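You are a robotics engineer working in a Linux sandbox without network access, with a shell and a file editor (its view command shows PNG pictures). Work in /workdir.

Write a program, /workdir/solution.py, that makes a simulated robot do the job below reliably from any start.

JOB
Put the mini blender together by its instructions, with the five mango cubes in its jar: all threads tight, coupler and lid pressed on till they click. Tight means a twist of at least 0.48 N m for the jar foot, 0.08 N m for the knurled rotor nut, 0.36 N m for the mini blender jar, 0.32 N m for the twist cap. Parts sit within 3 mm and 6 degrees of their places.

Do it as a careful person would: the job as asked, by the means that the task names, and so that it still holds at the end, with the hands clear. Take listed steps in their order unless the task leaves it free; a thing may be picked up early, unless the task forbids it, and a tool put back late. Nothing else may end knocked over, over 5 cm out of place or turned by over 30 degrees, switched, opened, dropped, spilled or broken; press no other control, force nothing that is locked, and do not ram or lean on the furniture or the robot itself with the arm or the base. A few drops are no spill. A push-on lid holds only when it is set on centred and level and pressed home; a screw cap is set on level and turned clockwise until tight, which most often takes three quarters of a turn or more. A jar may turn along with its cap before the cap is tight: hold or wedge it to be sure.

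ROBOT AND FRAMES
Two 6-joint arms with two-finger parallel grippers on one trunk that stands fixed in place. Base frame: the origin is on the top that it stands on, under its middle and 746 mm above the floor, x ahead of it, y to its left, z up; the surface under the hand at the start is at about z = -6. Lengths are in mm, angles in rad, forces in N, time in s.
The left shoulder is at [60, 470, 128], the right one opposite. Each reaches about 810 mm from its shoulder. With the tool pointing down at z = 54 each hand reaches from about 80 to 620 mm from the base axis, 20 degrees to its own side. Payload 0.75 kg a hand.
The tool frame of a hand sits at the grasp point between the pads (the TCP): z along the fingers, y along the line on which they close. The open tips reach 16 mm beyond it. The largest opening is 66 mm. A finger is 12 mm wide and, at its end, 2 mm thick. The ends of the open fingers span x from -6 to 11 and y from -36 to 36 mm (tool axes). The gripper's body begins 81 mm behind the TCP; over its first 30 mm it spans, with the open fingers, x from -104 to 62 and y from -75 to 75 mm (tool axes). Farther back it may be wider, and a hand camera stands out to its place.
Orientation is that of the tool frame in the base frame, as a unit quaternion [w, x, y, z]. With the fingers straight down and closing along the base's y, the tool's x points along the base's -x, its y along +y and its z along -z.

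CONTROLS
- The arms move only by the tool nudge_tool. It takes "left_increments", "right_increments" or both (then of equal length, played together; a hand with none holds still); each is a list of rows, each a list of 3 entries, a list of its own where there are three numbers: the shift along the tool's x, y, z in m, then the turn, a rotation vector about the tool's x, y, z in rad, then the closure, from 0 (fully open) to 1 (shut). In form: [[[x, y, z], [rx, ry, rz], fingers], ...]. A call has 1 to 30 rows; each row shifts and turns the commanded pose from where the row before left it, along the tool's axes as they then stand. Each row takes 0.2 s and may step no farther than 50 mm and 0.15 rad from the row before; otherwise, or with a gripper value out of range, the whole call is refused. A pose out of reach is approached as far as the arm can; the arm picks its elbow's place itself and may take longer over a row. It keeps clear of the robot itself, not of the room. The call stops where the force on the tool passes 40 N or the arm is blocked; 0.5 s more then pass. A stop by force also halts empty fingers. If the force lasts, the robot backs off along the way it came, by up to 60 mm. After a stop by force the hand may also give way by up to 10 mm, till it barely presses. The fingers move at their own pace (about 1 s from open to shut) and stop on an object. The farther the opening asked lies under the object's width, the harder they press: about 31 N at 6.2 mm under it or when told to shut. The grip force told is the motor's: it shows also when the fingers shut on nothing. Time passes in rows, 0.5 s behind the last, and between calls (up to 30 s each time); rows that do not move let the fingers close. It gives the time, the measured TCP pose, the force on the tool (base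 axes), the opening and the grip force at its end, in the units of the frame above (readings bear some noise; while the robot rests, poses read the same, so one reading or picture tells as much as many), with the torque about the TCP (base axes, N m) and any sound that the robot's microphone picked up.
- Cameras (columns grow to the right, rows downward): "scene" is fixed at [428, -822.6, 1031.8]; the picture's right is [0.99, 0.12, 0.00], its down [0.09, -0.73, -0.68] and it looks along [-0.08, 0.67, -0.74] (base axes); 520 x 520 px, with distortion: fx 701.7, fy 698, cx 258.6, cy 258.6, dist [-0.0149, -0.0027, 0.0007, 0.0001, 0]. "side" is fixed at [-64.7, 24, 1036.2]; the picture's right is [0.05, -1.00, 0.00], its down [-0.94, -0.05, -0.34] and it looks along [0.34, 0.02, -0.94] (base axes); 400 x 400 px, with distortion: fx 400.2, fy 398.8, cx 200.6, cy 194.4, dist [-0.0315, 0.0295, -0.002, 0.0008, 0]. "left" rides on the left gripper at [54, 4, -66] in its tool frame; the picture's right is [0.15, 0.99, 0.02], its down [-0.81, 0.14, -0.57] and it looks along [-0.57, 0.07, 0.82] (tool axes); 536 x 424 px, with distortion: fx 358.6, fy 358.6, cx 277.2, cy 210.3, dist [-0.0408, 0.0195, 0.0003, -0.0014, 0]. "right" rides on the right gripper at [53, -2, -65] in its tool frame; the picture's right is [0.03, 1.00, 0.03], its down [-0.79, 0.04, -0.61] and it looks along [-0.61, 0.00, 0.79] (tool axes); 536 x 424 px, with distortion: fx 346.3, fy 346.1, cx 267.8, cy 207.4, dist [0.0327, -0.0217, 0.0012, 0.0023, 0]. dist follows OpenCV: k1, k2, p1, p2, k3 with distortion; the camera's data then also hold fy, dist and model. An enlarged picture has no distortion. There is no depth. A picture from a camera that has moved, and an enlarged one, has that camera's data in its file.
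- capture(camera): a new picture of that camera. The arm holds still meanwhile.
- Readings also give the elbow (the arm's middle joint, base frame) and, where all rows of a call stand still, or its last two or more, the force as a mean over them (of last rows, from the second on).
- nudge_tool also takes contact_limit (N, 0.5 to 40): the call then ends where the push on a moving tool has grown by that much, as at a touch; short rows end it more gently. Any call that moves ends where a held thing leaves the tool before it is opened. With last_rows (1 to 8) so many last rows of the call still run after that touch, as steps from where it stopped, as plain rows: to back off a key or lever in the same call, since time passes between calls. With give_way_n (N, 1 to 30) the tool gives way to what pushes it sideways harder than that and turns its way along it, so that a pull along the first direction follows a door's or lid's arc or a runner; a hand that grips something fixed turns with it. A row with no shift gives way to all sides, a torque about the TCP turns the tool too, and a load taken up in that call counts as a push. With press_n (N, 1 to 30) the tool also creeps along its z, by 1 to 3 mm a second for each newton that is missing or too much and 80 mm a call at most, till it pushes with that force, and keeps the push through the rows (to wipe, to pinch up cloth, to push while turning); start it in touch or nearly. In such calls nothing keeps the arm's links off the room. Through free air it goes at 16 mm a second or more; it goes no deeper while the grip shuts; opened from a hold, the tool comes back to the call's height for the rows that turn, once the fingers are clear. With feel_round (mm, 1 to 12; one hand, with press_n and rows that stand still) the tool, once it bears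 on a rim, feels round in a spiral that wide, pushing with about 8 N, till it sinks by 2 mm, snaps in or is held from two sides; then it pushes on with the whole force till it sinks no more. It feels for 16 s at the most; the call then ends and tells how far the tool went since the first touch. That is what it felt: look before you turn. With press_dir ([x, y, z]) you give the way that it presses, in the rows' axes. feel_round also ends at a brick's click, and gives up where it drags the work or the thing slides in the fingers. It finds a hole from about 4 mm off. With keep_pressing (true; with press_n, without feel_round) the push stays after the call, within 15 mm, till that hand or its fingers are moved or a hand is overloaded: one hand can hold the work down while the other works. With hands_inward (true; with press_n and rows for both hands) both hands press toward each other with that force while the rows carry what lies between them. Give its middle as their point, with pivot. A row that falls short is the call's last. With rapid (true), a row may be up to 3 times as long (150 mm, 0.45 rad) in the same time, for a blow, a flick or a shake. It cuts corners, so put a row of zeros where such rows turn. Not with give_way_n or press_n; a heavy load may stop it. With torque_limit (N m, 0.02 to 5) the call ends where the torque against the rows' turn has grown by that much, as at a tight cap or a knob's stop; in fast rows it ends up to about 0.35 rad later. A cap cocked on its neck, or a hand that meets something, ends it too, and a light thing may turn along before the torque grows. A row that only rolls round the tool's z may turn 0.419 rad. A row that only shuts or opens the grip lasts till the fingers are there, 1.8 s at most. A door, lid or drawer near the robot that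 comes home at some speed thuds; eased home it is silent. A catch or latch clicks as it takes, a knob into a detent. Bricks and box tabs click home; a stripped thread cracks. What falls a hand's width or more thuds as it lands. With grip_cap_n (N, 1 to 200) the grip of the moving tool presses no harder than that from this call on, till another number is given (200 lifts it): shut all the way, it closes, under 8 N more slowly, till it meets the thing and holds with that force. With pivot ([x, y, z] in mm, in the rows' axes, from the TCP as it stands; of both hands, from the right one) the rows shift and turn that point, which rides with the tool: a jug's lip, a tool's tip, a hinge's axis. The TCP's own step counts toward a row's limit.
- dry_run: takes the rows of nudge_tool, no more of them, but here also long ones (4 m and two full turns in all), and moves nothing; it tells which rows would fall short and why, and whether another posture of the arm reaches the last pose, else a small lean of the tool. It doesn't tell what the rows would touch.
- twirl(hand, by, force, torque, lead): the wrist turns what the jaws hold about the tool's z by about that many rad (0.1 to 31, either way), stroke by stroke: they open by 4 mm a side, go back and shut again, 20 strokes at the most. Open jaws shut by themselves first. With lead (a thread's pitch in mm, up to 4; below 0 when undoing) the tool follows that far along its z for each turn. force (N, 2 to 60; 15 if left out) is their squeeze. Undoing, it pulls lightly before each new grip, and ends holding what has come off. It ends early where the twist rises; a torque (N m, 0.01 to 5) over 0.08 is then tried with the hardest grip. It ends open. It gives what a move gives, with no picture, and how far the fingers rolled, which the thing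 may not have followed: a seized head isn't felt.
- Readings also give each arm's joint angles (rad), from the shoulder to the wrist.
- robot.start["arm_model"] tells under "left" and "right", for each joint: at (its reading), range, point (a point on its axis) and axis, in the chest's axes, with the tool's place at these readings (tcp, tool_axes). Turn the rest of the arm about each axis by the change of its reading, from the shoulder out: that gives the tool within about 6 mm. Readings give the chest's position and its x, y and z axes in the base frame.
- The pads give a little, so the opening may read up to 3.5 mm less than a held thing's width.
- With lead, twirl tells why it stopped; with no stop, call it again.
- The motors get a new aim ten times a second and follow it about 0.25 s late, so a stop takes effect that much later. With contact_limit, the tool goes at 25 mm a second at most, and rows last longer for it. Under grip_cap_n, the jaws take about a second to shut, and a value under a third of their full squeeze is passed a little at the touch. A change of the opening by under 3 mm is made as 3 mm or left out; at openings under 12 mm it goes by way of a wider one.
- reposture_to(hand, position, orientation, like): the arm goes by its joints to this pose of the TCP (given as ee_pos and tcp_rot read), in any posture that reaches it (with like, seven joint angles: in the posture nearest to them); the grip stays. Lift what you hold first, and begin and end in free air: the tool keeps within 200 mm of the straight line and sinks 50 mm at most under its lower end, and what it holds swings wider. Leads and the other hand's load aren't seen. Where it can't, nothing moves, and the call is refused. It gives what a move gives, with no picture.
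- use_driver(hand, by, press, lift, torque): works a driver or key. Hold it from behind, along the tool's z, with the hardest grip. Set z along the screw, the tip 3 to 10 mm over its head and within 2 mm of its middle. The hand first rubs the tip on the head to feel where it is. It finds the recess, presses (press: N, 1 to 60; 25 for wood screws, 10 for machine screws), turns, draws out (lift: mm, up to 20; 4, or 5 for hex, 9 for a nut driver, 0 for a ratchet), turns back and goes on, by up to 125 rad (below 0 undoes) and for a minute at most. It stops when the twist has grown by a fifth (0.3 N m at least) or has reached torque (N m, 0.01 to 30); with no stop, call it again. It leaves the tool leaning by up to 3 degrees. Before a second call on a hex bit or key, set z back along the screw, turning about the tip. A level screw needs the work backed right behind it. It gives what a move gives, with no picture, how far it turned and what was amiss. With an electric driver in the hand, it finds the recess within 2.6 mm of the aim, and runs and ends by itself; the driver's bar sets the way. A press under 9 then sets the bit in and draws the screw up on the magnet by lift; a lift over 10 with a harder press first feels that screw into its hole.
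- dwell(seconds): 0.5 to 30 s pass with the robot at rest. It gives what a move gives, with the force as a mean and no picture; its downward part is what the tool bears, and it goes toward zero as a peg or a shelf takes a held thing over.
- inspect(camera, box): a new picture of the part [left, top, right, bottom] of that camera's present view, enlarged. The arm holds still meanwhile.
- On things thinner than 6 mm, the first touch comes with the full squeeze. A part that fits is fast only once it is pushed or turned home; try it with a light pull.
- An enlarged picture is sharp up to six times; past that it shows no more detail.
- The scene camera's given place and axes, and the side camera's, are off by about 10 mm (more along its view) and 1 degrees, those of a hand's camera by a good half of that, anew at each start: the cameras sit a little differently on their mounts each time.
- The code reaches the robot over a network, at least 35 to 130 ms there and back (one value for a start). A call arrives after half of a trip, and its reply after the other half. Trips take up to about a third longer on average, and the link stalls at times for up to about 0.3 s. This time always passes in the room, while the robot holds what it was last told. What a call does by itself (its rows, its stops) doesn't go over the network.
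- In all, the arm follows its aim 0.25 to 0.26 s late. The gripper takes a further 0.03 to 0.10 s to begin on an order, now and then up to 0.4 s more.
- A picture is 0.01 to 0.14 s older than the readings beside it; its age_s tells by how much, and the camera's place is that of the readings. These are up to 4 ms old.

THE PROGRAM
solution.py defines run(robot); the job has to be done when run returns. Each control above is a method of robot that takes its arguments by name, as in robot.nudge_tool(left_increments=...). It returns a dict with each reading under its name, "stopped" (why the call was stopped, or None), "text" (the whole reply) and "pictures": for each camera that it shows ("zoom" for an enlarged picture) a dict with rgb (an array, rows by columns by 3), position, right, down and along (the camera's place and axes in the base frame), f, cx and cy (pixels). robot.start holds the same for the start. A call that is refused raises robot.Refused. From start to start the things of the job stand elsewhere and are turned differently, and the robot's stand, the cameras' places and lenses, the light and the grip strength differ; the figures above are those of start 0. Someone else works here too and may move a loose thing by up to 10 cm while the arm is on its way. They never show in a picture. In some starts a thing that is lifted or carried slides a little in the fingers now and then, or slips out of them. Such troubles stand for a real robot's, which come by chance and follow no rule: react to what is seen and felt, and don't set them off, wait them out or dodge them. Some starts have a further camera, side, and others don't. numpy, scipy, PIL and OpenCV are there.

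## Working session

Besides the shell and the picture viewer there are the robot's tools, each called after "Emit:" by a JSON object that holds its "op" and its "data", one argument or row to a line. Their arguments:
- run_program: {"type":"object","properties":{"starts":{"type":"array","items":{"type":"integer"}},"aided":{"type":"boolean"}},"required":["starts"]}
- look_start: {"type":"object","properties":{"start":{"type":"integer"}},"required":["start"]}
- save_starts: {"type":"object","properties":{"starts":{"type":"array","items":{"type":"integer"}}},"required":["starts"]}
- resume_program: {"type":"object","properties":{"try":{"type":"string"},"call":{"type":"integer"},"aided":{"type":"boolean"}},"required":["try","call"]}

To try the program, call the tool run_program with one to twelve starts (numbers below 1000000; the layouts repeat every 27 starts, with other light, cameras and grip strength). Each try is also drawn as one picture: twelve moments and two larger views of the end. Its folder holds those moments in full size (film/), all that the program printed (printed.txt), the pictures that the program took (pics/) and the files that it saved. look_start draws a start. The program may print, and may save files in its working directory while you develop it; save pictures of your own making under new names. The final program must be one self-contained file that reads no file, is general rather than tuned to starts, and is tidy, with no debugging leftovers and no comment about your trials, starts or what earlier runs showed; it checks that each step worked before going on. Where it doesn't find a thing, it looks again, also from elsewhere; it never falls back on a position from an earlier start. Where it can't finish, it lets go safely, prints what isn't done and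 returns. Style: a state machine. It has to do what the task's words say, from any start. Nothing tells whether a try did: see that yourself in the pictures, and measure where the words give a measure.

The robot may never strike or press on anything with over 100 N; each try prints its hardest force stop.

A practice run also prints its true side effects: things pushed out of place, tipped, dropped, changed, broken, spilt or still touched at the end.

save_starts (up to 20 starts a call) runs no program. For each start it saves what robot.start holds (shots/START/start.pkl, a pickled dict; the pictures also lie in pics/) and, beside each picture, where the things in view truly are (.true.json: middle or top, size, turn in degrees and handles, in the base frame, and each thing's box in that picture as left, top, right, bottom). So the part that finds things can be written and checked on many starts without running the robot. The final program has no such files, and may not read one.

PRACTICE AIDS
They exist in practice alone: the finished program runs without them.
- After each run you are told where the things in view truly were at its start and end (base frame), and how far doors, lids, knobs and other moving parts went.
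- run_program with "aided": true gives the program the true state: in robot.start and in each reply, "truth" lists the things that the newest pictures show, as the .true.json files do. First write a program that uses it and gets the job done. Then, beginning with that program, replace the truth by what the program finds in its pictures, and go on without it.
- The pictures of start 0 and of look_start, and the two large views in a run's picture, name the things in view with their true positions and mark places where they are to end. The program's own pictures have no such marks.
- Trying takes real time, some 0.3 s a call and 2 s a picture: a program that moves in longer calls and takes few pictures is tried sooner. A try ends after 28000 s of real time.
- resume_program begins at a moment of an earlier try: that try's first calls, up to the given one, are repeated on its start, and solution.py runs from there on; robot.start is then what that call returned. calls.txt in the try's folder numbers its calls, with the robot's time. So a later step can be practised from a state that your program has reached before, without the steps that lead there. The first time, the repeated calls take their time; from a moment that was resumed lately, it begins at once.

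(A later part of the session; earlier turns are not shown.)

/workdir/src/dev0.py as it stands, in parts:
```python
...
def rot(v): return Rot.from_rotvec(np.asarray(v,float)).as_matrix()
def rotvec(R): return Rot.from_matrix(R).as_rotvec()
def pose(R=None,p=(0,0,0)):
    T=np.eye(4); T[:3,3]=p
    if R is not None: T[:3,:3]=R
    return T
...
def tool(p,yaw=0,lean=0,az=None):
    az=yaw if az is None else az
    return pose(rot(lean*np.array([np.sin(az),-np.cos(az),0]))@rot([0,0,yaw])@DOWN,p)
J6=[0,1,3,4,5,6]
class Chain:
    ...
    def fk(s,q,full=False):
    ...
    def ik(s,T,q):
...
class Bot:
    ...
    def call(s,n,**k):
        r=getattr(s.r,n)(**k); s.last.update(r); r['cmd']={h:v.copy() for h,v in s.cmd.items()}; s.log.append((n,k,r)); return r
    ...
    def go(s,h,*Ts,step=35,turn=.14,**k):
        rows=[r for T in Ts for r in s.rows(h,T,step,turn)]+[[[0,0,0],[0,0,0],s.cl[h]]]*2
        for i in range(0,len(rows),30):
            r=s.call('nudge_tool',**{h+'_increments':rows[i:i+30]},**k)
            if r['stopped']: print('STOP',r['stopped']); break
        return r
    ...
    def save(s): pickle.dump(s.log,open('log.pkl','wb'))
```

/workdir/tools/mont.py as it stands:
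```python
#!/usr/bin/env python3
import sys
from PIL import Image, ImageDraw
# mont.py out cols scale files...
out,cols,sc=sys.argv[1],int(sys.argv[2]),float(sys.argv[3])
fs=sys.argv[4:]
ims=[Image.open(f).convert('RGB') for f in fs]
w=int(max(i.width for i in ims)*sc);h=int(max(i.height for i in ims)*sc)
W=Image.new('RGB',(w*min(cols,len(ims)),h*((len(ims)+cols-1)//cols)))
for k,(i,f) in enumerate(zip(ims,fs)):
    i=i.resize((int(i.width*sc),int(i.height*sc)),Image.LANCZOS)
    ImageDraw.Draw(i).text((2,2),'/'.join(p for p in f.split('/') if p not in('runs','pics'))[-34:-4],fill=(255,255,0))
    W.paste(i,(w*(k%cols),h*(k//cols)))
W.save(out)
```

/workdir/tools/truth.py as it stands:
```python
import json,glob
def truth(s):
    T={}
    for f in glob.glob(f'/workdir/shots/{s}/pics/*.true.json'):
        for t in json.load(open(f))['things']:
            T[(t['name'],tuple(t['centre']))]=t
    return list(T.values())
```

Emit:
{"op": "run_program", "data": {
  "starts": [7,3,6],
  "aided": true
}}

```text
start 7: the program ran to its end; ended at 172 s after 132 calls; force stops 0; side effects: none; picture: runs/005_start7/film.png
truly, at the start (base frame, mm): mini blender base middle [294.0, -11.0, 39.0], turned 177.0 degrees; four-winged rotor middle [276.0, 337.0, 2.0], turned 75.0 degrees; sealing ring middle [427.0, 283.0, 20.0], turned 52.0 degrees; mango cube middle [159.0, -295.0, 12.0], turned 159.0 degrees; mango cube middle [176.0, -244.0, 12.0], turned -73.0 degrees; mango cube middle [216.0, -302.0, 12.0], turned 142.0 degrees; mango cube middle [225.0, -244.0, 12.0], turned -2.0 degrees; mango cube middle [54.0, -276.0, 1.0], turned -156.0 degrees; drive coupler middle [250.0, 180.0, 2.0], turned -131.0 degrees; jar foot middle [408.0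, 184.0, 19.0], turned -74.0 degrees; knurled rotor nut middle [263.0, 254.0, 2.0], turned -76.0 degrees; mini blender jar middle [354.0, -190.0, 60.0], turned 122.0 degrees; mini blender lid middle [209.0, -168.0, 10.0], turned 120.0 degrees; twist cap middle [342.0, -320.0, 8.0], turned 164.0 degrees; blender jar tray middle [263.0, -228.0, -3.0], turned -95.0 degrees; small fruit board middle [211.0, -283.0, -2.0], turned 85.0 degrees
truly, at the end (base frame, mm): mini blender base middle [294.0, -11.0, 39.0], turned 177.0 degrees; four-winged rotor middle [276.0, 337.0, 2.0], turned 75.0 degrees; sealing ring middle [427.0, 283.0, 20.0], turned 52.0 degrees; mango cube middle [159.0, -295.0, 12.0], turned 159.0 degrees; mango cube middle [176.0, -244.0, 12.0], turned -73.0 degrees; mango cube middle [216.0, -302.0, 12.0], turned 142.0 degrees; mango cube middle [225.0, -244.0, 12.0], turned -2.0 degrees; mango cube middle [54.0, -276.0, 1.0], turned -156.0 degrees; drive coupler middle [250.0, 180.0, 2.0], turned -131.0 degrees; jar foot middle [408.0, 184.0, 19.0], turned -74.0 degrees; knurled rotor nut middle [263.0, 254.0, 2.0], turned -76.0 degrees; mini blender jar middle [354.0, -190.0, 60.0], turned 122.0 degrees; mini blender lid middle [209.0, -168.0, 10.0], turned 120.0 degrees; twist cap middle [342.0, -320.0, 8.0], turned 164.0 degrees; small fruit board middle [211.0, -283.0, -2.0], turned 85.0 degrees; blender parts tray middle [341.0, 243.0, 4.0], turned -103.0 degrees
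/workdir/runs/005_start7 ['.link', 'solution.py', 'printed.txt', 'pics']

start 3: the program ran to its end; ended at 181 s after 132 calls; force stops 0; side effects: none; picture: runs/005_start3/film.png
truly, at the start (base frame, mm): mini blender base middle [307.0, -11.0, 47.0], turned -145.0 degrees; four-winged rotor middle [330.0, 305.0, 10.0], turned -21.0 degrees; sealing ring middle [460.0, 300.0, 28.0], turned -99.0 degrees; mango cube middle [208.0, -372.0, 20.0], turned 134.0 degrees; mango cube middle [213.0, -319.0, 20.0], turned -100.0 degrees; mango cube middle [250.0, -325.0, 20.0], turned 141.0 degrees; mango cube middle [346.0, 231.0, 13.0], turned 60.0 degrees; mango cube middle [133.0, -294.0, 9.0], turned -112.0 degrees; drive coupler middle [278.0, 179.0, 10.0], turned -81.0 degrees; jar foot middle [444.0, 185.0, 28.0], turned -114.0 degrees; knurled rotor nut middle [268.0, -369.0, 18.0], turned 135.0 degrees; mini blender jar middle [414.0, -250.0, 68.0], turned -54.0 degrees; mini blender lid middle [253.0, -227.0, 18.0], turned 175.0 degrees; twist cap middle [410.0, -371.0, 16.0], turned 161.0 degrees; blender jar tray middle [318.0, -279.0, 5.0], turned -95.0 degrees; small fruit board middle [259.0, -349.0, 6.0], turned 84.0 degrees
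truly, at the end (base frame, mm): mini blender base middle [307.0, -11.0, 47.0], turned -145.0 degrees; four-winged rotor middle [330.0, 305.0, 10.0], turned -21.0 degrees; sealing ring middle [460.0, 300.0, 28.0], turned -99.0 degrees; mango cube middle [208.0, -372.0, 20.0], turned 134.0 degrees; mango cube middle [213.0, -319.0, 20.0], turned -100.0 degrees; mango cube middle [250.0, -325.0, 20.0], turned 141.0 degrees; mango cube middle [346.0, 231.0, 13.0], turned 60.0 degrees; mango cube middle [133.0, -294.0, 9.0], turned -112.0 degrees; drive coupler middle [278.0, 179.0, 10.0], turned -81.0 degrees; jar foot middle [444.0, 185.0, 28.0], turned -114.0 degrees; knurled rotor nut middle [268.0, -369.0, 18.0], turned 135.0 degrees; mini blender jar middle [414.0, -250.0, 68.0], turned -54.0 degrees; mini blender lid middle [253.0, -227.0, 18.0], turned 175.0 degrees; twist cap middle [410.0, -371.0, 16.0], turned 161.0 degrees; small fruit board middle [259.0, -349.0, 6.0], turned 84.0 degrees; blender jar tray middle [318.0, -279.0, 5.0], turned -95.0 degrees
/workdir/runs/005_start3 ['.link', 'solution.py', 'printed.txt', 'pics']

start 6: the program ran to its end; ended at 183 s after 132 calls; force stops 0; side effects: none; picture: runs/005_start6/film.png
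truly, at the start (base frame, mm): mini blender base middle [320.0, 39.0, 39.0], turned -45.0 degrees; four-winged rotor middle [260.0, 377.0, 4.0], turned -42.0 degrees; sealing ring middle [418.0, 368.0, 23.0], turned -85.0 degrees; mango cube middle [217.0, -328.0, 14.0], turned 137.0 degrees; mango cube middle [223.0, -293.0, 14.0], turned 110.0 degrees; mango cube middle [289.0, -336.0, 14.0], turned 76.0 degrees; mango cube middle [293.0, -275.0, 14.0], turned -15.0 degrees; mango cube middle [353.0, -311.0, 14.0], turned 72.0 degrees; drive coupler middle [240.0, 268.0, 4.0], turned -106.0 degrees; jar foot middle [372.0, 259.0, 21.0], turned -3.0 degrees; knurled rotor nut middle [276.0, 333.0, 4.0], turned 126.0 degrees; mini blender jar middle [389.0, -186.0, 59.0], turned 115.0 degrees; mini blender lid middle [255.0, -165.0, 11.0], turned -62.0 degrees; twist cap middle [401.0, -297.0, 9.0], turned 79.0 degrees; blender jar tray middle [331.0, -236.0, -1.0], turned -88.0 degrees; small fruit board middle [284.0, -302.0, 0.0], turned 92.0 degrees
truly, at the end (base frame, mm): mini blender base middle [320.0, 39.0, 39.0], turned -45.0 degrees; four-winged rotor middle [260.0, 377.0, 4.0], turned -42.0 degrees; sealing ring middle [418.0, 368.0, 23.0], turned -85.0 degrees; mango cube middle [217.0, -328.0, 14.0], turned 137.0 degrees; mango cube middle [223.0, -293.0, 14.0], turned 110.0 degrees; mango cube middle [289.0, -336.0, 14.0], turned 76.0 degrees; mango cube middle [293.0, -275.0, 14.0], turned -15.0 degrees; mango cube middle [353.0, -311.0, 14.0], turned 72.0 degrees; drive coupler middle [240.0, 268.0, 4.0], turned -106.0 degrees; jar foot middle [372.0, 259.0, 21.0], turned -3.0 degrees; knurled rotor nut middle [276.0, 333.0, 4.0], turned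 126.0 degrees; mini blender jar middle [389.0, -186.0, 59.0], turned 115.0 degrees; mini blender lid middle [255.0, -165.0, 11.0], turned -62.0 degrees; twist cap middle [401.0, -297.0, 9.0], turned 79.0 degrees; ripe mango bottle middle [219.0, -606.0, 68.0], turned -28.0 degrees; blender parts tray middle [334.0, 318.0, 7.0], turned -97.0 degrees
/workdir/runs/005_start6 ['.link', 'solution.py', 'printed.txt', 'pics']
```

```bash
cd /workdir; ls runs runs/*start3; df -h . | tail -1
```

```text
runs:
003_start7
004_start0
005_start3
005_start6
005_start7

runs/005_start3:
calls.txt
film
film.png
log.pkl
pics
printed.txt
solution.py
/dev/vda        252G  1.8G   80G   3% /
```

```bash
cd /workdir; f=($(ls runs/005_start3/pics/*left.png)); g=($(ls runs/005_start3/pics/*right.png)); tools/mont.py /tmp/m.png 3 1 ${f[@]:1:3} ${f[5]} ${f[14]} ${f[17]} ${g[3]} ${g[6]} ${g[15]}
```

```text
(no output)
```

View /tmp/m.png

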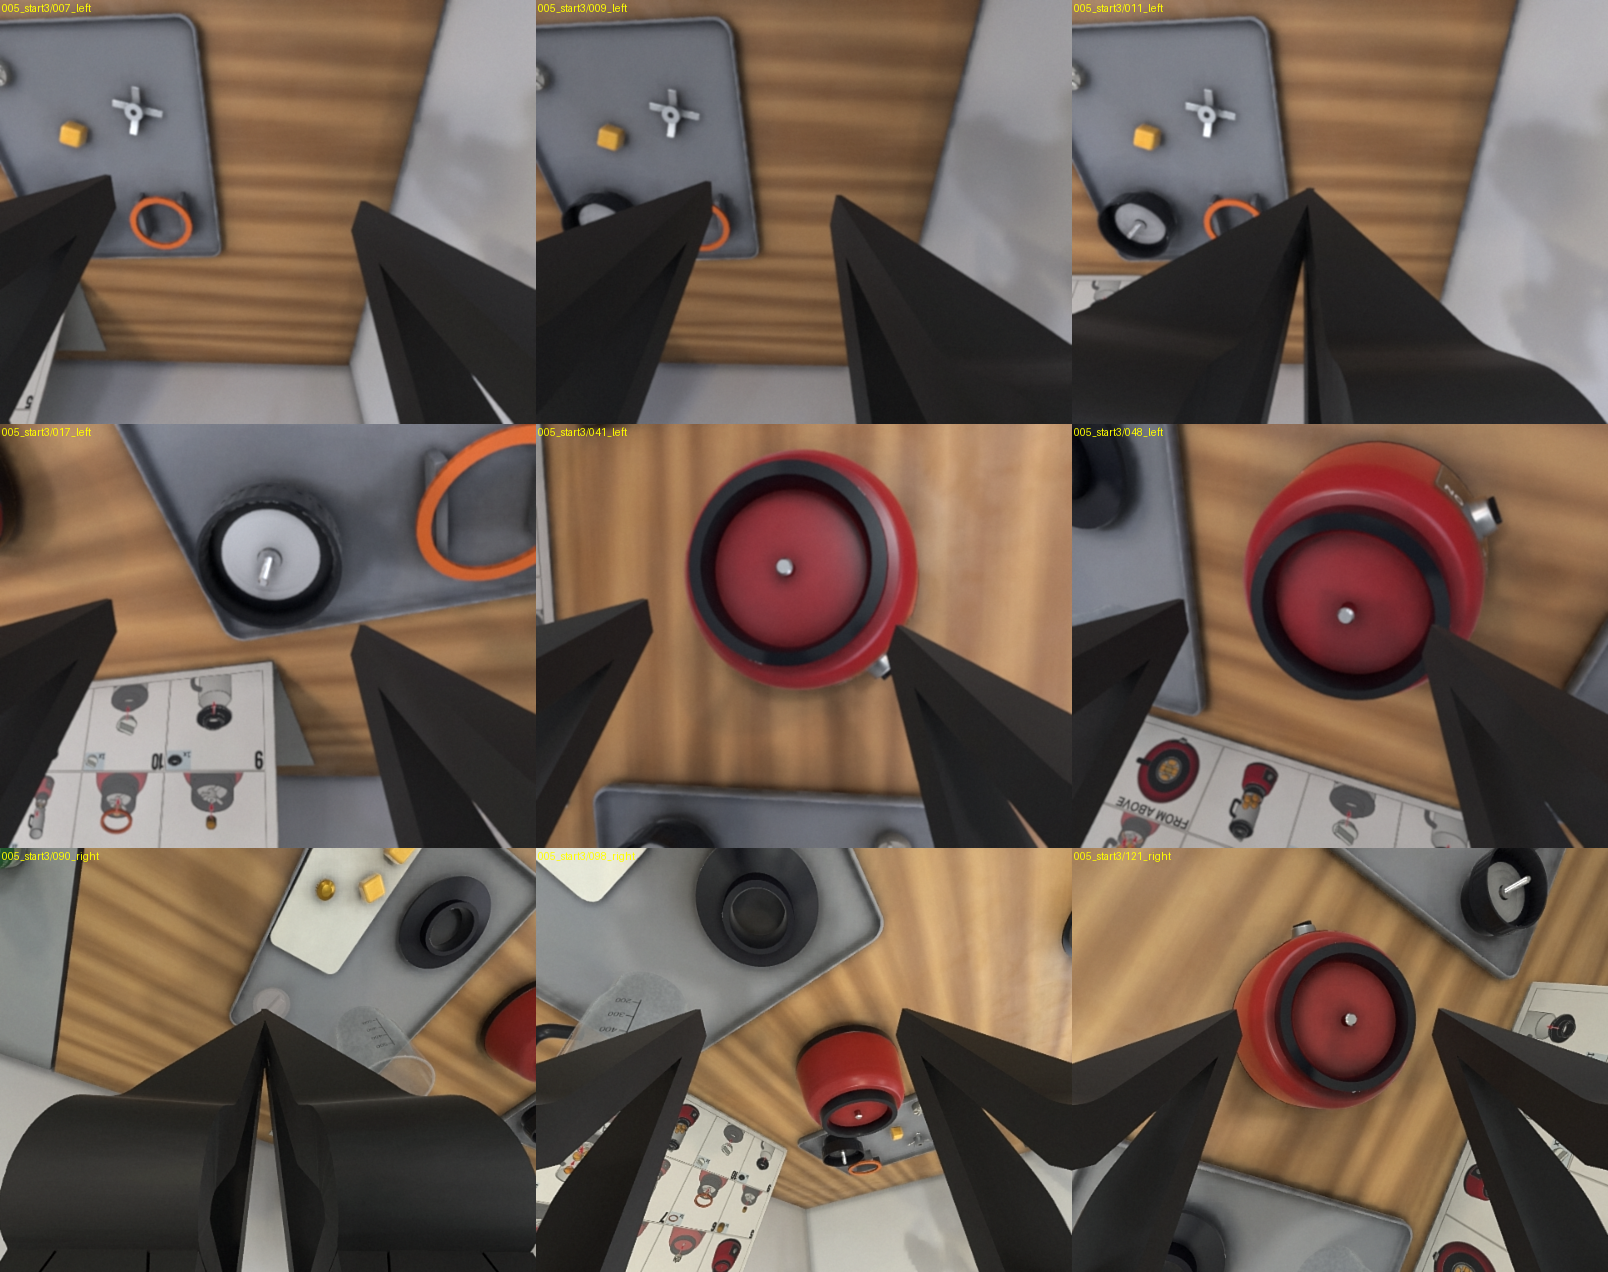

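```bash
cd /workdir; cat > /tmp/a.py <<'E'
import sys; sys.path.insert(0,'tools')
from truth import *
import numpy as np
names=['mini blender base','four-winged rotor','sealing ring','mango cube','drive coupler','jar foot','knurled rotor nut','mini blender jar','mini blender lid','twist cap']
M=[]
for s in range(40):
    T={t['name']:t for t in truth(s)}
    M.append([T[n]['size'] if n in T else [np.nan]*3 for n in names])
M=np.array(M).reshape(40,-1)
sc=M[:,23]/130
for i in range(5):
    nom=np.nanmean(M/sc[:,None],0); sc=np.nansum(M*nom,1)/np.nansum(nom**2*(M>0),1)
np.set_printoptions(precision=3,suppress=True,linewidth=200)
print(sc,sc.mean())
for n,v in zip(names,nom.reshape(-1,3)): print(n,v)
for n in ['jar foot','mini blender jar','mini blender lid','twist cap']:
    v=[]
    for s in range(27):
        t=[t for t in truth(s) if t['name']==n][0]; h=np.array(t['handles'][0]); c=np.array(t['centre'])
        v.append([np.hypot(*(h-c)[:2])/sc[s],(h[2]-t['foot_top_z'][0])/sc[s]])
    print(n,np.mean(v,0))
v=[]
for s in range(27):
    T={t['name']:t for t in truth(s)}
    z=T['mini blender base']['foot_top_z'][0]
    v.append([(T[n]['foot_top_z'][0]-z) for n in ['jar foot','sealing ring','mini blender lid']]+[max(t['foot_top_z'][0] for t in truth(s) if t['name']=='mango cube')-z])
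print(np.mean(v,0),np.std(v,0))
E
python3 /tmp/a.py
cat > /tmp/main.py <<'E'
def proj(p,P):
    d=np.asarray(P)-p['position']; z=d@p['along']
    return np.array([p['cx']+p['f']*(d@p['right'])/z,p['cy']+p.get('fy',p['f'])*(d@p['down'])/z]),z
def run(robot):
    import os
    print(os.path.exists('/workdir/src/dev0.py'), os.path.exists('/workdir/runs/005_start3/log.pkl'))
    b=Bot(robot)
    tr={t['name']:t for t in robot.start['truth']}
    park={'left':tool([300,430,300],-.3),'right':tool([300,-430,300],.3)}
    def zoom(cam,P,size):
        p=b.call('capture',camera=cam)['pictures'][cam]
        c,z=proj(p,P); r=size*p['f']/z
        H,W=p['rgb'].shape[:2]
        b.call('inspect',camera=cam,box=[int(max(0,c[0]-r)),int(max(0,c[1]-r)),int(min(W,c[0]+r)),int(min(H,c[1]+r))])
    try:
        for h in park: b.go(h,park[h])
        for h,sy,names in(('left',470,['four-winged rotor','knurled rotor nut','drive coupler','jar foot','sealing ring','mini blender base']),('right',-470,['twist cap','mini blender lid','mini blender jar'])):
            for name in names:
                o=np.array(tr[name]['centre']); az=np.arctan2(o[1]-sy,o[0]-60)
                big=tr[name]['size'][2]>60
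                for lean in (0,.75):
                    a=az
                    if name in('mini blender lid',) and lean: a=az+.3
                    T=tool([0,0,0],a,lean); cam=np.array([54,0,-66]); d=T[:3,:3]@np.array([-.4,0,.92])
                    T[:3,3]=o-d*(250 if big else 165)-T[:3,:3]@cam
                    q,e=b.chain[h].ik(T,b.q(h))
                    if e>1 or q[2]>2.8 or (lean and np.hypot(o[1]-sy,o[0]-60)<330): print('skip',name,lean); continue
                    U=T.copy(); U[2,3]=max(U[2,3],200)
                    b.go(h,U,T); zoom(h,o,max(tr[name]['size'])*.6+16); b.go(h,U)
            b.go(h,park[h])
        for yaw in (-1.1,.47):
            b.go('left',tool([300,330,150],yaw,0)); zoom('scene',[300,330,240],150);  zoom('scene',[300,330,160],60)
        b.go('left',tool([450,330,230],-.35,1.2)); zoom('side',[450,330,230],85);  zoom('scene',[450,330,230],85)
    finally: b.save()
E
cat src/dev0.py /tmp/main.py > solution.py
```

```text
[1.036 0.99  0.975 1.    0.986 1.026 0.964 1.008 0.997 0.997 0.966 0.966 1.031 0.975 1.031 1.031 1.011 0.986 0.966 0.984 1.017 0.994 1.017 1.01  1.023 1.017 0.982 1.036 0.99  0.975 1.    0.986 1.026
 0.964 1.008 0.997 0.997 0.966 0.966 1.031] 0.9982914612992108
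mini blender base [134.63  134.63   96.241]
four-winged rotor [50.092 51.967 15.422]
sealing ring [72.424 72.424  4.009]
mango cube [20.86  20.082 20.662]
drive coupler [25.016 25.016 15.252]
jar foot [81.891 81.891 50.033]
knurled rotor nut [18.833 18.833 15.903]
mini blender jar [126.291  88.527 130.001]
mini blender lid [94.261 94.261 30.828]
twist cap [50.033 50.033 26.995]
jar foot [38.825 33.533]
mini blender jar [57.116 84.555]
mini blender lid [ 0.    23.901]
twist cap [ 0.    21.048]
[ 4.    27.852  4.    11.481] [0.272 0.931 0.385 0.5  ]
```

Emit:
{"op": "run_program", "data": {
  "starts": [7],
  "aided": true
}}

```text
start 7: the program ran to its end; ended at 83 s after 79 calls; force stops 0; side effects: none; picture: runs/006_start7/film.png
truly, at the start (base frame, mm): mini blender base middle [294.0, -11.0, 39.0], turned 177.0 degrees; four-winged rotor middle [276.0, 337.0, 2.0], turned 75.0 degrees; sealing ring middle [427.0, 283.0, 20.0], turned 52.0 degrees; mango cube middle [159.0, -295.0, 12.0], turned 159.0 degrees; mango cube middle [176.0, -244.0, 12.0], turned -73.0 degrees; mango cube middle [216.0, -302.0, 12.0], turned 142.0 degrees; mango cube middle [225.0, -244.0, 12.0], turned -2.0 degrees; mango cube middle [54.0, -276.0, 1.0], turned -156.0 degrees; drive coupler middle [250.0, 180.0, 2.0], turned -131.0 degrees; jar foot middle [408.0, 184.0, 19.0], turned -74.0 degrees; knurled rotor nut middle [263.0, 254.0, 2.0], turned -76.0 degrees; mini blender jar middle [354.0, -190.0, 60.0], turned 122.0 degrees; mini blender lid middle [209.0, -168.0, 10.0], turned 120.0 degrees; twist cap middle [342.0, -320.0, 8.0], turned 164.0 degrees; blender jar tray middle [263.0, -228.0, -3.0], turned -95.0 degrees; small fruit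 board middle [211.0, -283.0, -2.0], turned 85.0 degrees
truly, at the end (base frame, mm): mini blender base middle [294.0, -11.0, 39.0], turned 177.0 degrees; four-winged rotor middle [276.0, 337.0, 2.0], turned 75.0 degrees; sealing ring middle [427.0, 283.0, 20.0], turned 52.0 degrees; mango cube middle [159.0, -295.0, 12.0], turned 159.0 degrees; mango cube middle [176.0, -244.0, 12.0], turned -73.0 degrees; mango cube middle [216.0, -302.0, 12.0], turned 142.0 degrees; mango cube middle [225.0, -244.0, 12.0], turned -2.0 degrees; mango cube middle [54.0, -276.0, 1.0], turned -156.0 degrees; drive coupler middle [250.0, 180.0, 2.0], turned -131.0 degrees; jar foot middle [408.0, 184.0, 19.0], turned -74.0 degrees; knurled rotor nut middle [263.0, 254.0, 2.0], turned -76.0 degrees; mini blender jar middle [354.0, -190.0, 60.0], turned 122.0 degrees; mini blender lid middle [209.0, -168.0, 10.0], turned 120.0 degrees; twist cap middle [342.0, -320.0, 8.0], turned 164.0 degrees; small fruit board middle [211.0, -283.0, -2.0], turned 85.0 degrees; blender jar tray middle [263.0, -228.0, -3.0], turned -95.0 degrees
True True
skip four-winged rotor 0.75
skip knurled rotor nut 0.75
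STOP stopped in row 7 (left hand): the arm was blocked (upper arm on something outside); the commanded pose is now the measured one
skip twist cap 0.75
```

```bash
cd /workdir; f=($(ls runs/006_start7/pics/*zoom.png)); echo ${#f[@]}; tools/mont.py /tmp/m.png 4 0.9 ${f[@]:0:${#f[@]}-6}; tools/mont.py /tmp/m2.png 3 1 ${f[@]: -6}
```

```text
21
```

View /tmp/m.png

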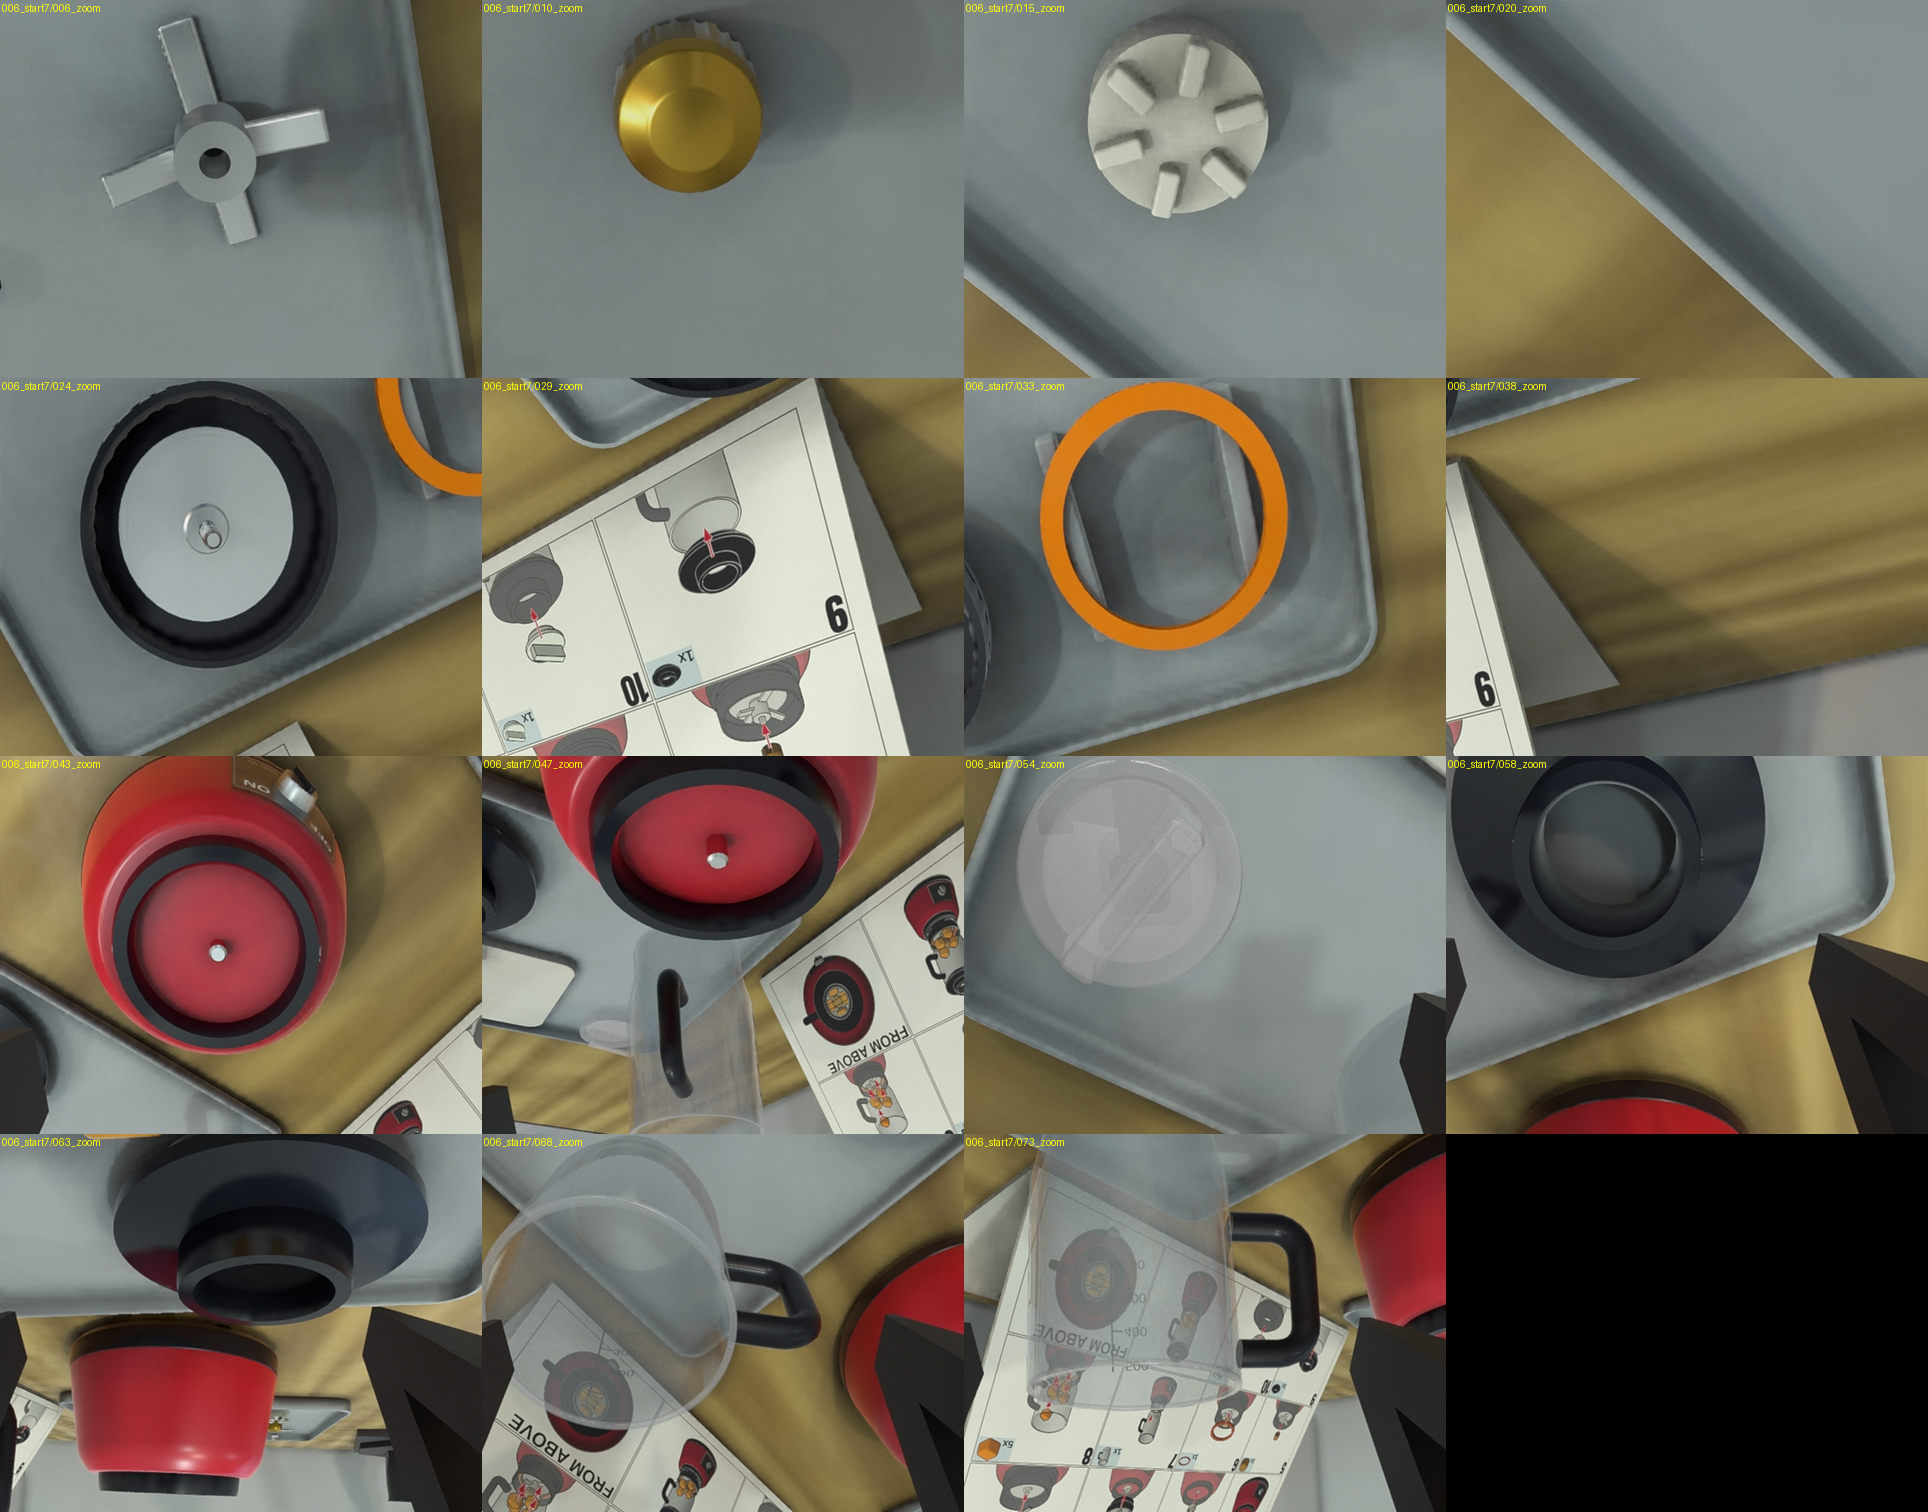

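View /tmp/m2.png

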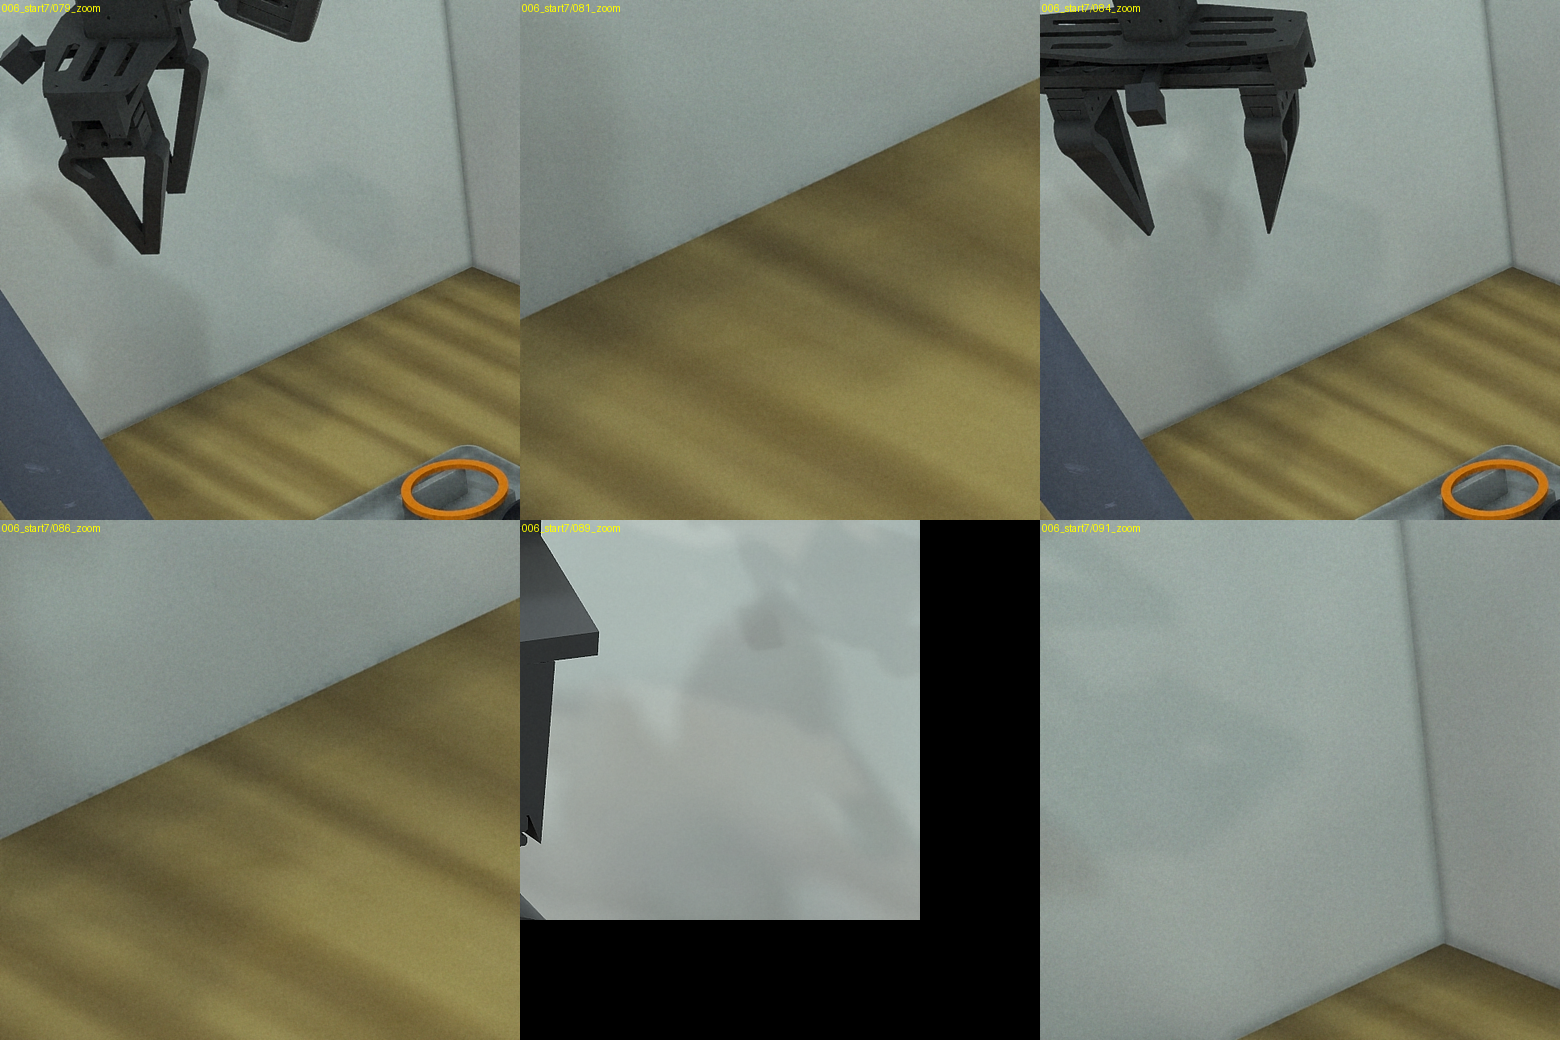

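```bash
cd /workdir; cat > /tmp/a.py <<'E'
import sys; sys.path.insert(0,'src')
from dev0 import *
L=pickle.load(open('runs/006_start7/log.pkl','rb'))
for n,k,r in L:
    if r['stopped']: print(r['left_joint angles'],r['left_elbow'],r['left_ee_pos'],r['left_wrist_force'])
print([k for k in L[3][2]], L[3][2]['text'])
# stiffness
for run in ('005_start3','005_start6','005_start7'):
  L=pickle.load(open(f'runs/{run}/log.pkl','rb'))
  for h in ('left','right'):
    ch=Chain(L[0][2]['arm_model'][h]); D=[];TT=[];E=[]
    for n,k,r in L:
        if n=='nudge_tool' and h+'_increments' in k and not np.any(k[h+'_increments'][-1][0]):
            q=np.array(r[h+'_joint angles'])[J6]
            w,x,y,z=r[h+'_tcp_rot']; T=pose(Rot.from_quat([x,y,z,w]).as_matrix(),r[h+'_ee_pos'])
            F=ch.fk(q); E.append(np.r_[F[:3,3]-T[:3,3],np.degrees(rotvec(F[:3,:3]@T[:3,:3].T))])
            q,_=ch.ik(T,q); qc,e=ch.ik(r['cmd'][h],q)
            _,J,_,_=ch.fk(q,True)
            tau=J.T@np.r_[np.array(r.get(h+'_mean force',r[h+'_wrist_force']))/1000,r[h+'_torque']]
            D.append(qc-q);TT.append(tau)
    D=np.array(D);TT=np.array(TT)
    np.set_printoptions(precision=3)
    print(run,h,'fk err',np.std(E,0))
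    print(' d mrad',1000*D.std(0),'tau',TT.std(0))
    fit=[np.polyfit(TT[:,j],D[:,j],1) for j in range(6)]
    print(' K',np.array([-1/f[0] for f in fit]),'off',np.array([1000*f[1] for f in fit]),'res',np.array([1000*np.std(D[:,j]-np.polyval(fit[j],TT[:,j])) for j in range(6)]))
E
python3 /tmp/a.py
```

```text
[0.99, -0.611, 0.0, 2.356, -0.016, 0.784, 0.002] [-8.1, 573.1, 408.1] [219.4, 231.2, 192.6] [-0.1, 3.2, -5.2]
['stopped', 'text', 'time_s', 'left_ee_pos', 'left_tcp_rot', 'left_wrist_force', 'left_mean force', 'left_torque', 'left_opening', 'left_grip_force', 'left_joint angles', 'left_elbow', 'right_ee_pos', 'right_tcp_rot', 'right_wrist_force', 'right_mean force', 'right_torque', 'right_opening', 'right_grip_force', 'right_joint angles', 'right_elbow', "left joints allow a turn about the tool's z of", 'chest position', 'chest axes', 'truth', 'pictures', 'cmd'] time_s: 6.3
left_ee_pos: [267.2, 343.8, 91.9]
left_tcp_rot: [0.006, 0.271, 0.963, 0.002]
left_wrist_force: [2.2, 0.5, 4.1]
left_mean force: [1.19, -0.38, 3.57]
left_torque: [0.08, 0.24, 0.02]
left_opening: 66.0
left_grip_force: 0.1
left_joint angles: [0.552, -0.274, 0.0, 2.335, -0.007, 1.072, 0.007]
left_elbow: [40.0, 482.9, 432.9]
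right_ee_pos: [302.7, -429.3, 300.6]
right_tcp_rot: [0.004, -0.147, 0.989, 0.001]
right_wrist_force: [6.5, 0.2, 4.2]
right_mean force: [6.14, 1.41, 4.15]
right_torque: [-0.04, -0.25, 0.01]
right_opening: 66.0
right_grip_force: 0.1
right_joint angles: [0.166, -0.351, 0.0, 1.686, 0.0, 1.798, -0.129]
right_elbow: [12.9, -477.9, 430.2]
left joints allow a turn about the tool's z of: [2.967, -2.967]
chest position: [0.2, 0.1, 127.9]
chest axes: [[1.0, 0.0, 0.0], [0.0, 1.0, 0.0], [0.0, 0.0, 1.0]]
005_start3 left fk err [0.282 0.272 0.338 0.076 0.069 0.072]
 d mrad [10.133 10.199  7.791  7.366  5.58   9.662] tau [0.301 0.652 2.332 0.108 1.633 0.04 ]
 K [-2441.781 -5302.379   680.783   125.927 -1584.017   199.937] off [ 4.664 -0.863 -3.308 -2.035 -0.761  1.061] res [10.132 10.199  6.998  7.315  5.484  9.66 ]
005_start3 right fk err [0.241 0.209 0.38  0.062 0.045 0.071]
 d mrad [ 5.392 10.031  7.045  5.857  5.832  6.338] tau [0.255 0.395 2.296 0.1   1.535 0.035]
 K [  278.778  -109.765   607.803    80.362 -1306.922   158.989] off [ 1.786 -7.547 -0.951  0.509  0.513  0.656] res [5.314 9.364 5.947 5.724 5.712 6.334]
005_start6 left fk err [0.244 0.255 0.264 0.076 0.061 0.057]
 d mrad [6.771 8.877 6.679 8.715 4.359 8.165] tau [0.218 0.635 2.281 0.111 1.428 0.039]
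 K [  191.098 -5748.95    456.774    74.107 -1430.399    18.901] off [ 2.812  1.971 -4.86  -3.047  1.473 -0.41 ] res [6.674 8.876 4.436 8.584 4.243 7.905]
005_start6 right fk err [0.264 0.253 0.375 0.057 0.053 0.065]
 d mrad [ 4.98  11.258  7.016  7.987  4.851  5.824] tau [0.337 0.593 2.898 0.122 1.919 0.043]
 K [  586.264   -93.707   589.557   -95.729 -1848.401  -348.494] off [ -0.689 -10.283  -0.779   6.237   1.016  -3.726] res [4.946 9.315 5.006 7.884 4.739 5.823]
005_start7 left fk err [0.285 0.237 0.371 0.06  0.055 0.058]
 d mrad [ 4.092 11.117  9.247  6.251  5.608  5.29 ] tau [0.275 0.874 2.7   0.122 1.748 0.035]
 K [   277.869   -775.812    341.028 -25079.041   -544.778     15.547] off [-1.793 -9.415 -1.904 11.675 -1.566 -3.123] res [ 3.971 11.059  4.776  6.251  4.6    4.798]
005_start7 right fk err [0.242 0.177 0.296 0.068 0.07  0.063]
 d mrad [3.337 9.989 7.941 6.7   5.48  4.846] tau [0.315 0.621 2.811 0.118 1.81  0.032]
 K [  246.784  -159.53    523.785  -163.217 -1779.748    78.715] off [-3.175 -8.975  0.574 11.225 -0.127 -4.057] res [3.084 9.198 5.853 6.661 5.385 4.829]
```

```bash
cd /workdir; cat > /tmp/a.py <<'E'
import sys; sys.path.insert(0,'src')
from dev0 import *
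from scipy.optimize import least_squares
for run in ('005_start3','005_start6'):
  L=pickle.load(open(f'runs/{run}/log.pkl','rb'))
  for h in ('left','right'):
    ch=Chain(L[0][2]['arm_model'][h]); R=[]
    r=L[0][2]; w,x,y,z=r[h+'_tcp_rot']; T0=pose(Rot.from_quat([x,y,z,w]).as_matrix(),r[h+'_ee_pos'])
    for n,k,r in L:
        if n=='nudge_tool' and h+'_increments' in k and not np.any(k[h+'_increments'][-1][0]):
            q=np.array(r[h+'_joint angles'])[J6]
            w,x,y,z=r[h+'_tcp_rot']; T=pose(Rot.from_quat([x,y,z,w]).as_matrix(),r[h+'_ee_pos'])
            _,J,P,A=ch.fk(q,True)
            R.append((T,r['cmd'][h],J,np.array(r.get(h+'_mean force',r[h+'_wrist_force'])),np.array(r[h+'_torque'])))
    def f(x,ret=False):
        O=T0@pose(rot(x[3:6]/1000),x[:3])@np.linalg.inv(T0); out=[];tt=[];dd=[]
        for T,C,J,F,M in R:
            C=O@C; d=np.linalg.solve(J,np.r_[C[:3,3]-T[:3,3],rotvec(C[:3,:3]@T[:3,:3].T)])*1000
            tau=J.T@np.r_[F/1000,M+np.cross(T[:3,2]*x[6],F)/1000]
            out.append(d+tau*x[7:13]);tt.append(tau);dd.append(d)
        if ret: return np.array(out),np.array(tt),np.array(dd)
        return np.r_[np.ravel(out),x[:6]*.3]
    s=least_squares(f,np.r_[np.zeros(6),-200,np.ones(6)*3],loss='soft_l1')
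    o,t,d=f(s.x,True)
    print(run,h,s.x,'\n res',o.std(0),'tau',t.std(0),'d',d.std(0),d.mean(0))
print(np.c_[d,t][10:24])
E
python3 /tmp/a.py
```

```text
005_start3 left [  -0.03    0.22   -2.92    9.12   -2.65   -4.08 -204.24    4.53    6.92    8.41   29.46   10.77  -27.51] 
 res [7.43 2.97 4.51 4.56 3.67 7.8 ] tau [0.14 1.59 0.67 0.09 0.25 0.04] d [ 7.37 10.27  7.15  4.68  4.89  7.79] [ 2.47 -6.1  -3.33  1.23 -3.2   3.23]
005_start3 right [  -0.07   -0.1    -1.92   -6.45   -4.53    0.79 -201.41   14.54    8.42    7.48    9.48   15.05   24.42] 
 res [3.52 5.77 4.47 3.9  4.23 5.54] tau [0.13 1.4  0.68 0.08 0.25 0.03] d [ 3.87 10.09  6.89  4.12  5.58  5.54] [ 0.72 -7.3  -1.53  0.71 -2.64  0.75]
005_start6 left [   0.19    0.66   -2.86    8.34   -3.39   -3.32 -185.9    17.15    7.76    6.3    37.92    9.7    -8.98] 
 res [3.93 2.5  3.68 5.77 3.92 6.2 ] tau [0.11 1.22 0.91 0.08 0.15 0.04] d [3.97 8.8  6.74 5.97 4.34 6.13] [ 0.45 -5.01 -1.51 -0.31 -2.17 -0.42]
005_start6 right [  0.41  -0.21  -3.78  -7.94 -11.3    2.68 -86.51   3.81  24.69   2.84   8.19  -1.58 -21.2 ] 
 res [2.45 5.2  4.01 3.41 4.06 4.4 ] tau [0.21 0.47 2.01 0.1  1.02 0.04] d [ 2.56 11.2   7.42  3.49  4.38  4.49] [  0.26 -13.48  -2.02   0.24  -1.94   1.  ]
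[[  2.31 -15.73  -1.57  -3.01   0.57   5.73  -0.11   0.71  -1.83   0.04  -0.74   0.06]
 [  0.27   1.97 -15.16   3.03   8.26  -1.    -0.03  -0.36   1.62  -0.16   0.6   -0.02]
 [ -1.43 -18.02   0.08   1.73   1.52   0.29  -0.16   0.72  -2.04  -0.11  -0.91   0.01]
 [ -3.43  -0.54 -13.22   1.98   2.28  -0.78   0.03  -0.1    1.93   0.14   0.86  -0.04]
 [ -0.18  -3.1   -5.47   1.77  -1.7   -4.66   0.07  -0.01   2.22   0.1    1.03  -0.05]
 [ -1.74 -10.01   5.44  -0.15  -5.77   5.16   0.15  -0.28  -1.42   0.02  -0.44   0.06]
 [ -0.63  -6.08  -4.58   2.52  -4.92   1.31   0.16   0.25   2.6   -0.07   1.3    0.04]
 [  2.1  -29.79   6.19  -0.38  -9.92   8.93  -0.44   1.16  -2.04   0.03  -1.04  -0.05]
 [ -1.21  -6.36  -4.83   1.68  -6.36  -2.38  -0.35   0.16   2.52   0.16   1.36   0.02]
 [ -2.17 -24.51  -1.34   5.72   0.91  -2.72  -0.06   1.19  -2.17  -0.01  -1.06  -0.06]
 [  0.9  -26.63   7.18  -3.72 -11.89   1.33   0.13   0.99  -2.21   0.06  -0.94   0.12]
 [ -3.25  -0.6  -14.32   7.3    2.03  -0.31   0.07   0.05   2.15  -0.06   1.11  -0.01]
 [ -0.98 -29.88   2.15   7.42  -1.15  -6.88  -0.01   1.05  -2.4   -0.09  -1.24  -0.06]
 [ -2.79  -4.95  -5.39   3.29  -0.09   4.44   0.14   0.28   2.55   0.02   1.45   0.01]]
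```

```bash
cd /workdir; cat > tools/geo.py <<'E'
"""Measure circles (r,z) of a part from several pictures."""
import sys; sys.path.insert(0,'/workdir/src'); sys.path.insert(0,'/workdir/tools')
from dev0 import *
import json,cv2
from PIL import Image
def load(f):
    p=json.load(open(f+'.json')); p['rgb']=np.array(Image.open(f+'.png').convert('RGB')); return p
def camT(p): return pose(Rot.from_matrix(np.array([p['right'],p['down'],p['along']]).T).as_matrix(),p['position'])
def px(p,P):
    T=camT(p); c=(P-T[:3,3])@T[:3,:3]
    return np.stack([p['cx']+p['f']*c[...,0]/c[...,2],p['cy']+p.get('fy',p['f'])*c[...,1]/c[...,2]],-1)
def section(p,o,s,R,Z0,Z1,k,gain=1):
    """picture resampled on the vertical plane through the axis, with a mm grid"""
    d=o-np.array(p['position']); u=np.cross(d,[0,0,1]); u/=np.linalg.norm(u)
    a=np.arange(-R,R,1/k); z=np.arange(Z1,Z0,-1/k)
    P=o+s*(a[None,:,None]*u+z[:,None,None]*np.array([0,0,1.]))
    m=px(p,P).astype(np.float32)
    im=cv2.remap(p['rgb'],m[...,0],m[...,1],cv2.INTER_CUBIC).astype(float)
    lo,hi=np.percentile(im[im.sum(2)>0],[.5,99.5]); im=(np.clip((im-lo)/(hi-lo),0,1)**gain*255).astype(np.uint8).copy()
    for v in range(-100,200,5):
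        x=int((v+R)*k); y=int((Z1-v)*k); ov=im.copy()
        cv2.line(ov,(x,0),(x,9999),(0,255,255),1); cv2.line(ov,(0,y),(9999,y),(0,255,255),1)
        al=.3 if v%10==0 else .12; im=cv2.addWeighted(ov,al,im,1-al,0)
        if v%10==0: cv2.putText(im,str(v),(x,10),0,.35,(255,255,0)); cv2.putText(im,str(v),(0,y),0,.35,(255,255,0))
    return im
E
cat > /tmp/a.py <<'E'
import sys; sys.path.insert(0,'tools')
from geo import *
d='runs/003_start7/pics/'
s=1.008
ims=[]
for f,o,R,Z0,Z1,k,g in [('008',[294,-11,-10],80,-45,140,4,.6),('006',[408,184,-6],60,-25,85,7,.45),('009',[354,-190,-6],90,-35,175,3.6,1),('010',[209,-168,-6],60,-45,70,6.5,.45)]:
    im=section(load(d+f+'_zoom'),np.array(o,float),s,R,Z0,Z1,k,g); Image.fromarray(im).save(f'/tmp/s{f}.png')
print(load(d+'000_scene')['cx'])
E
python3 /tmp/a.py; tools/mont.py /tmp/m.png 2 1 /tmp/s008.png /tmp/s006.png /tmp/s009.png /tmp/s010.png
```

```text
263.0
```

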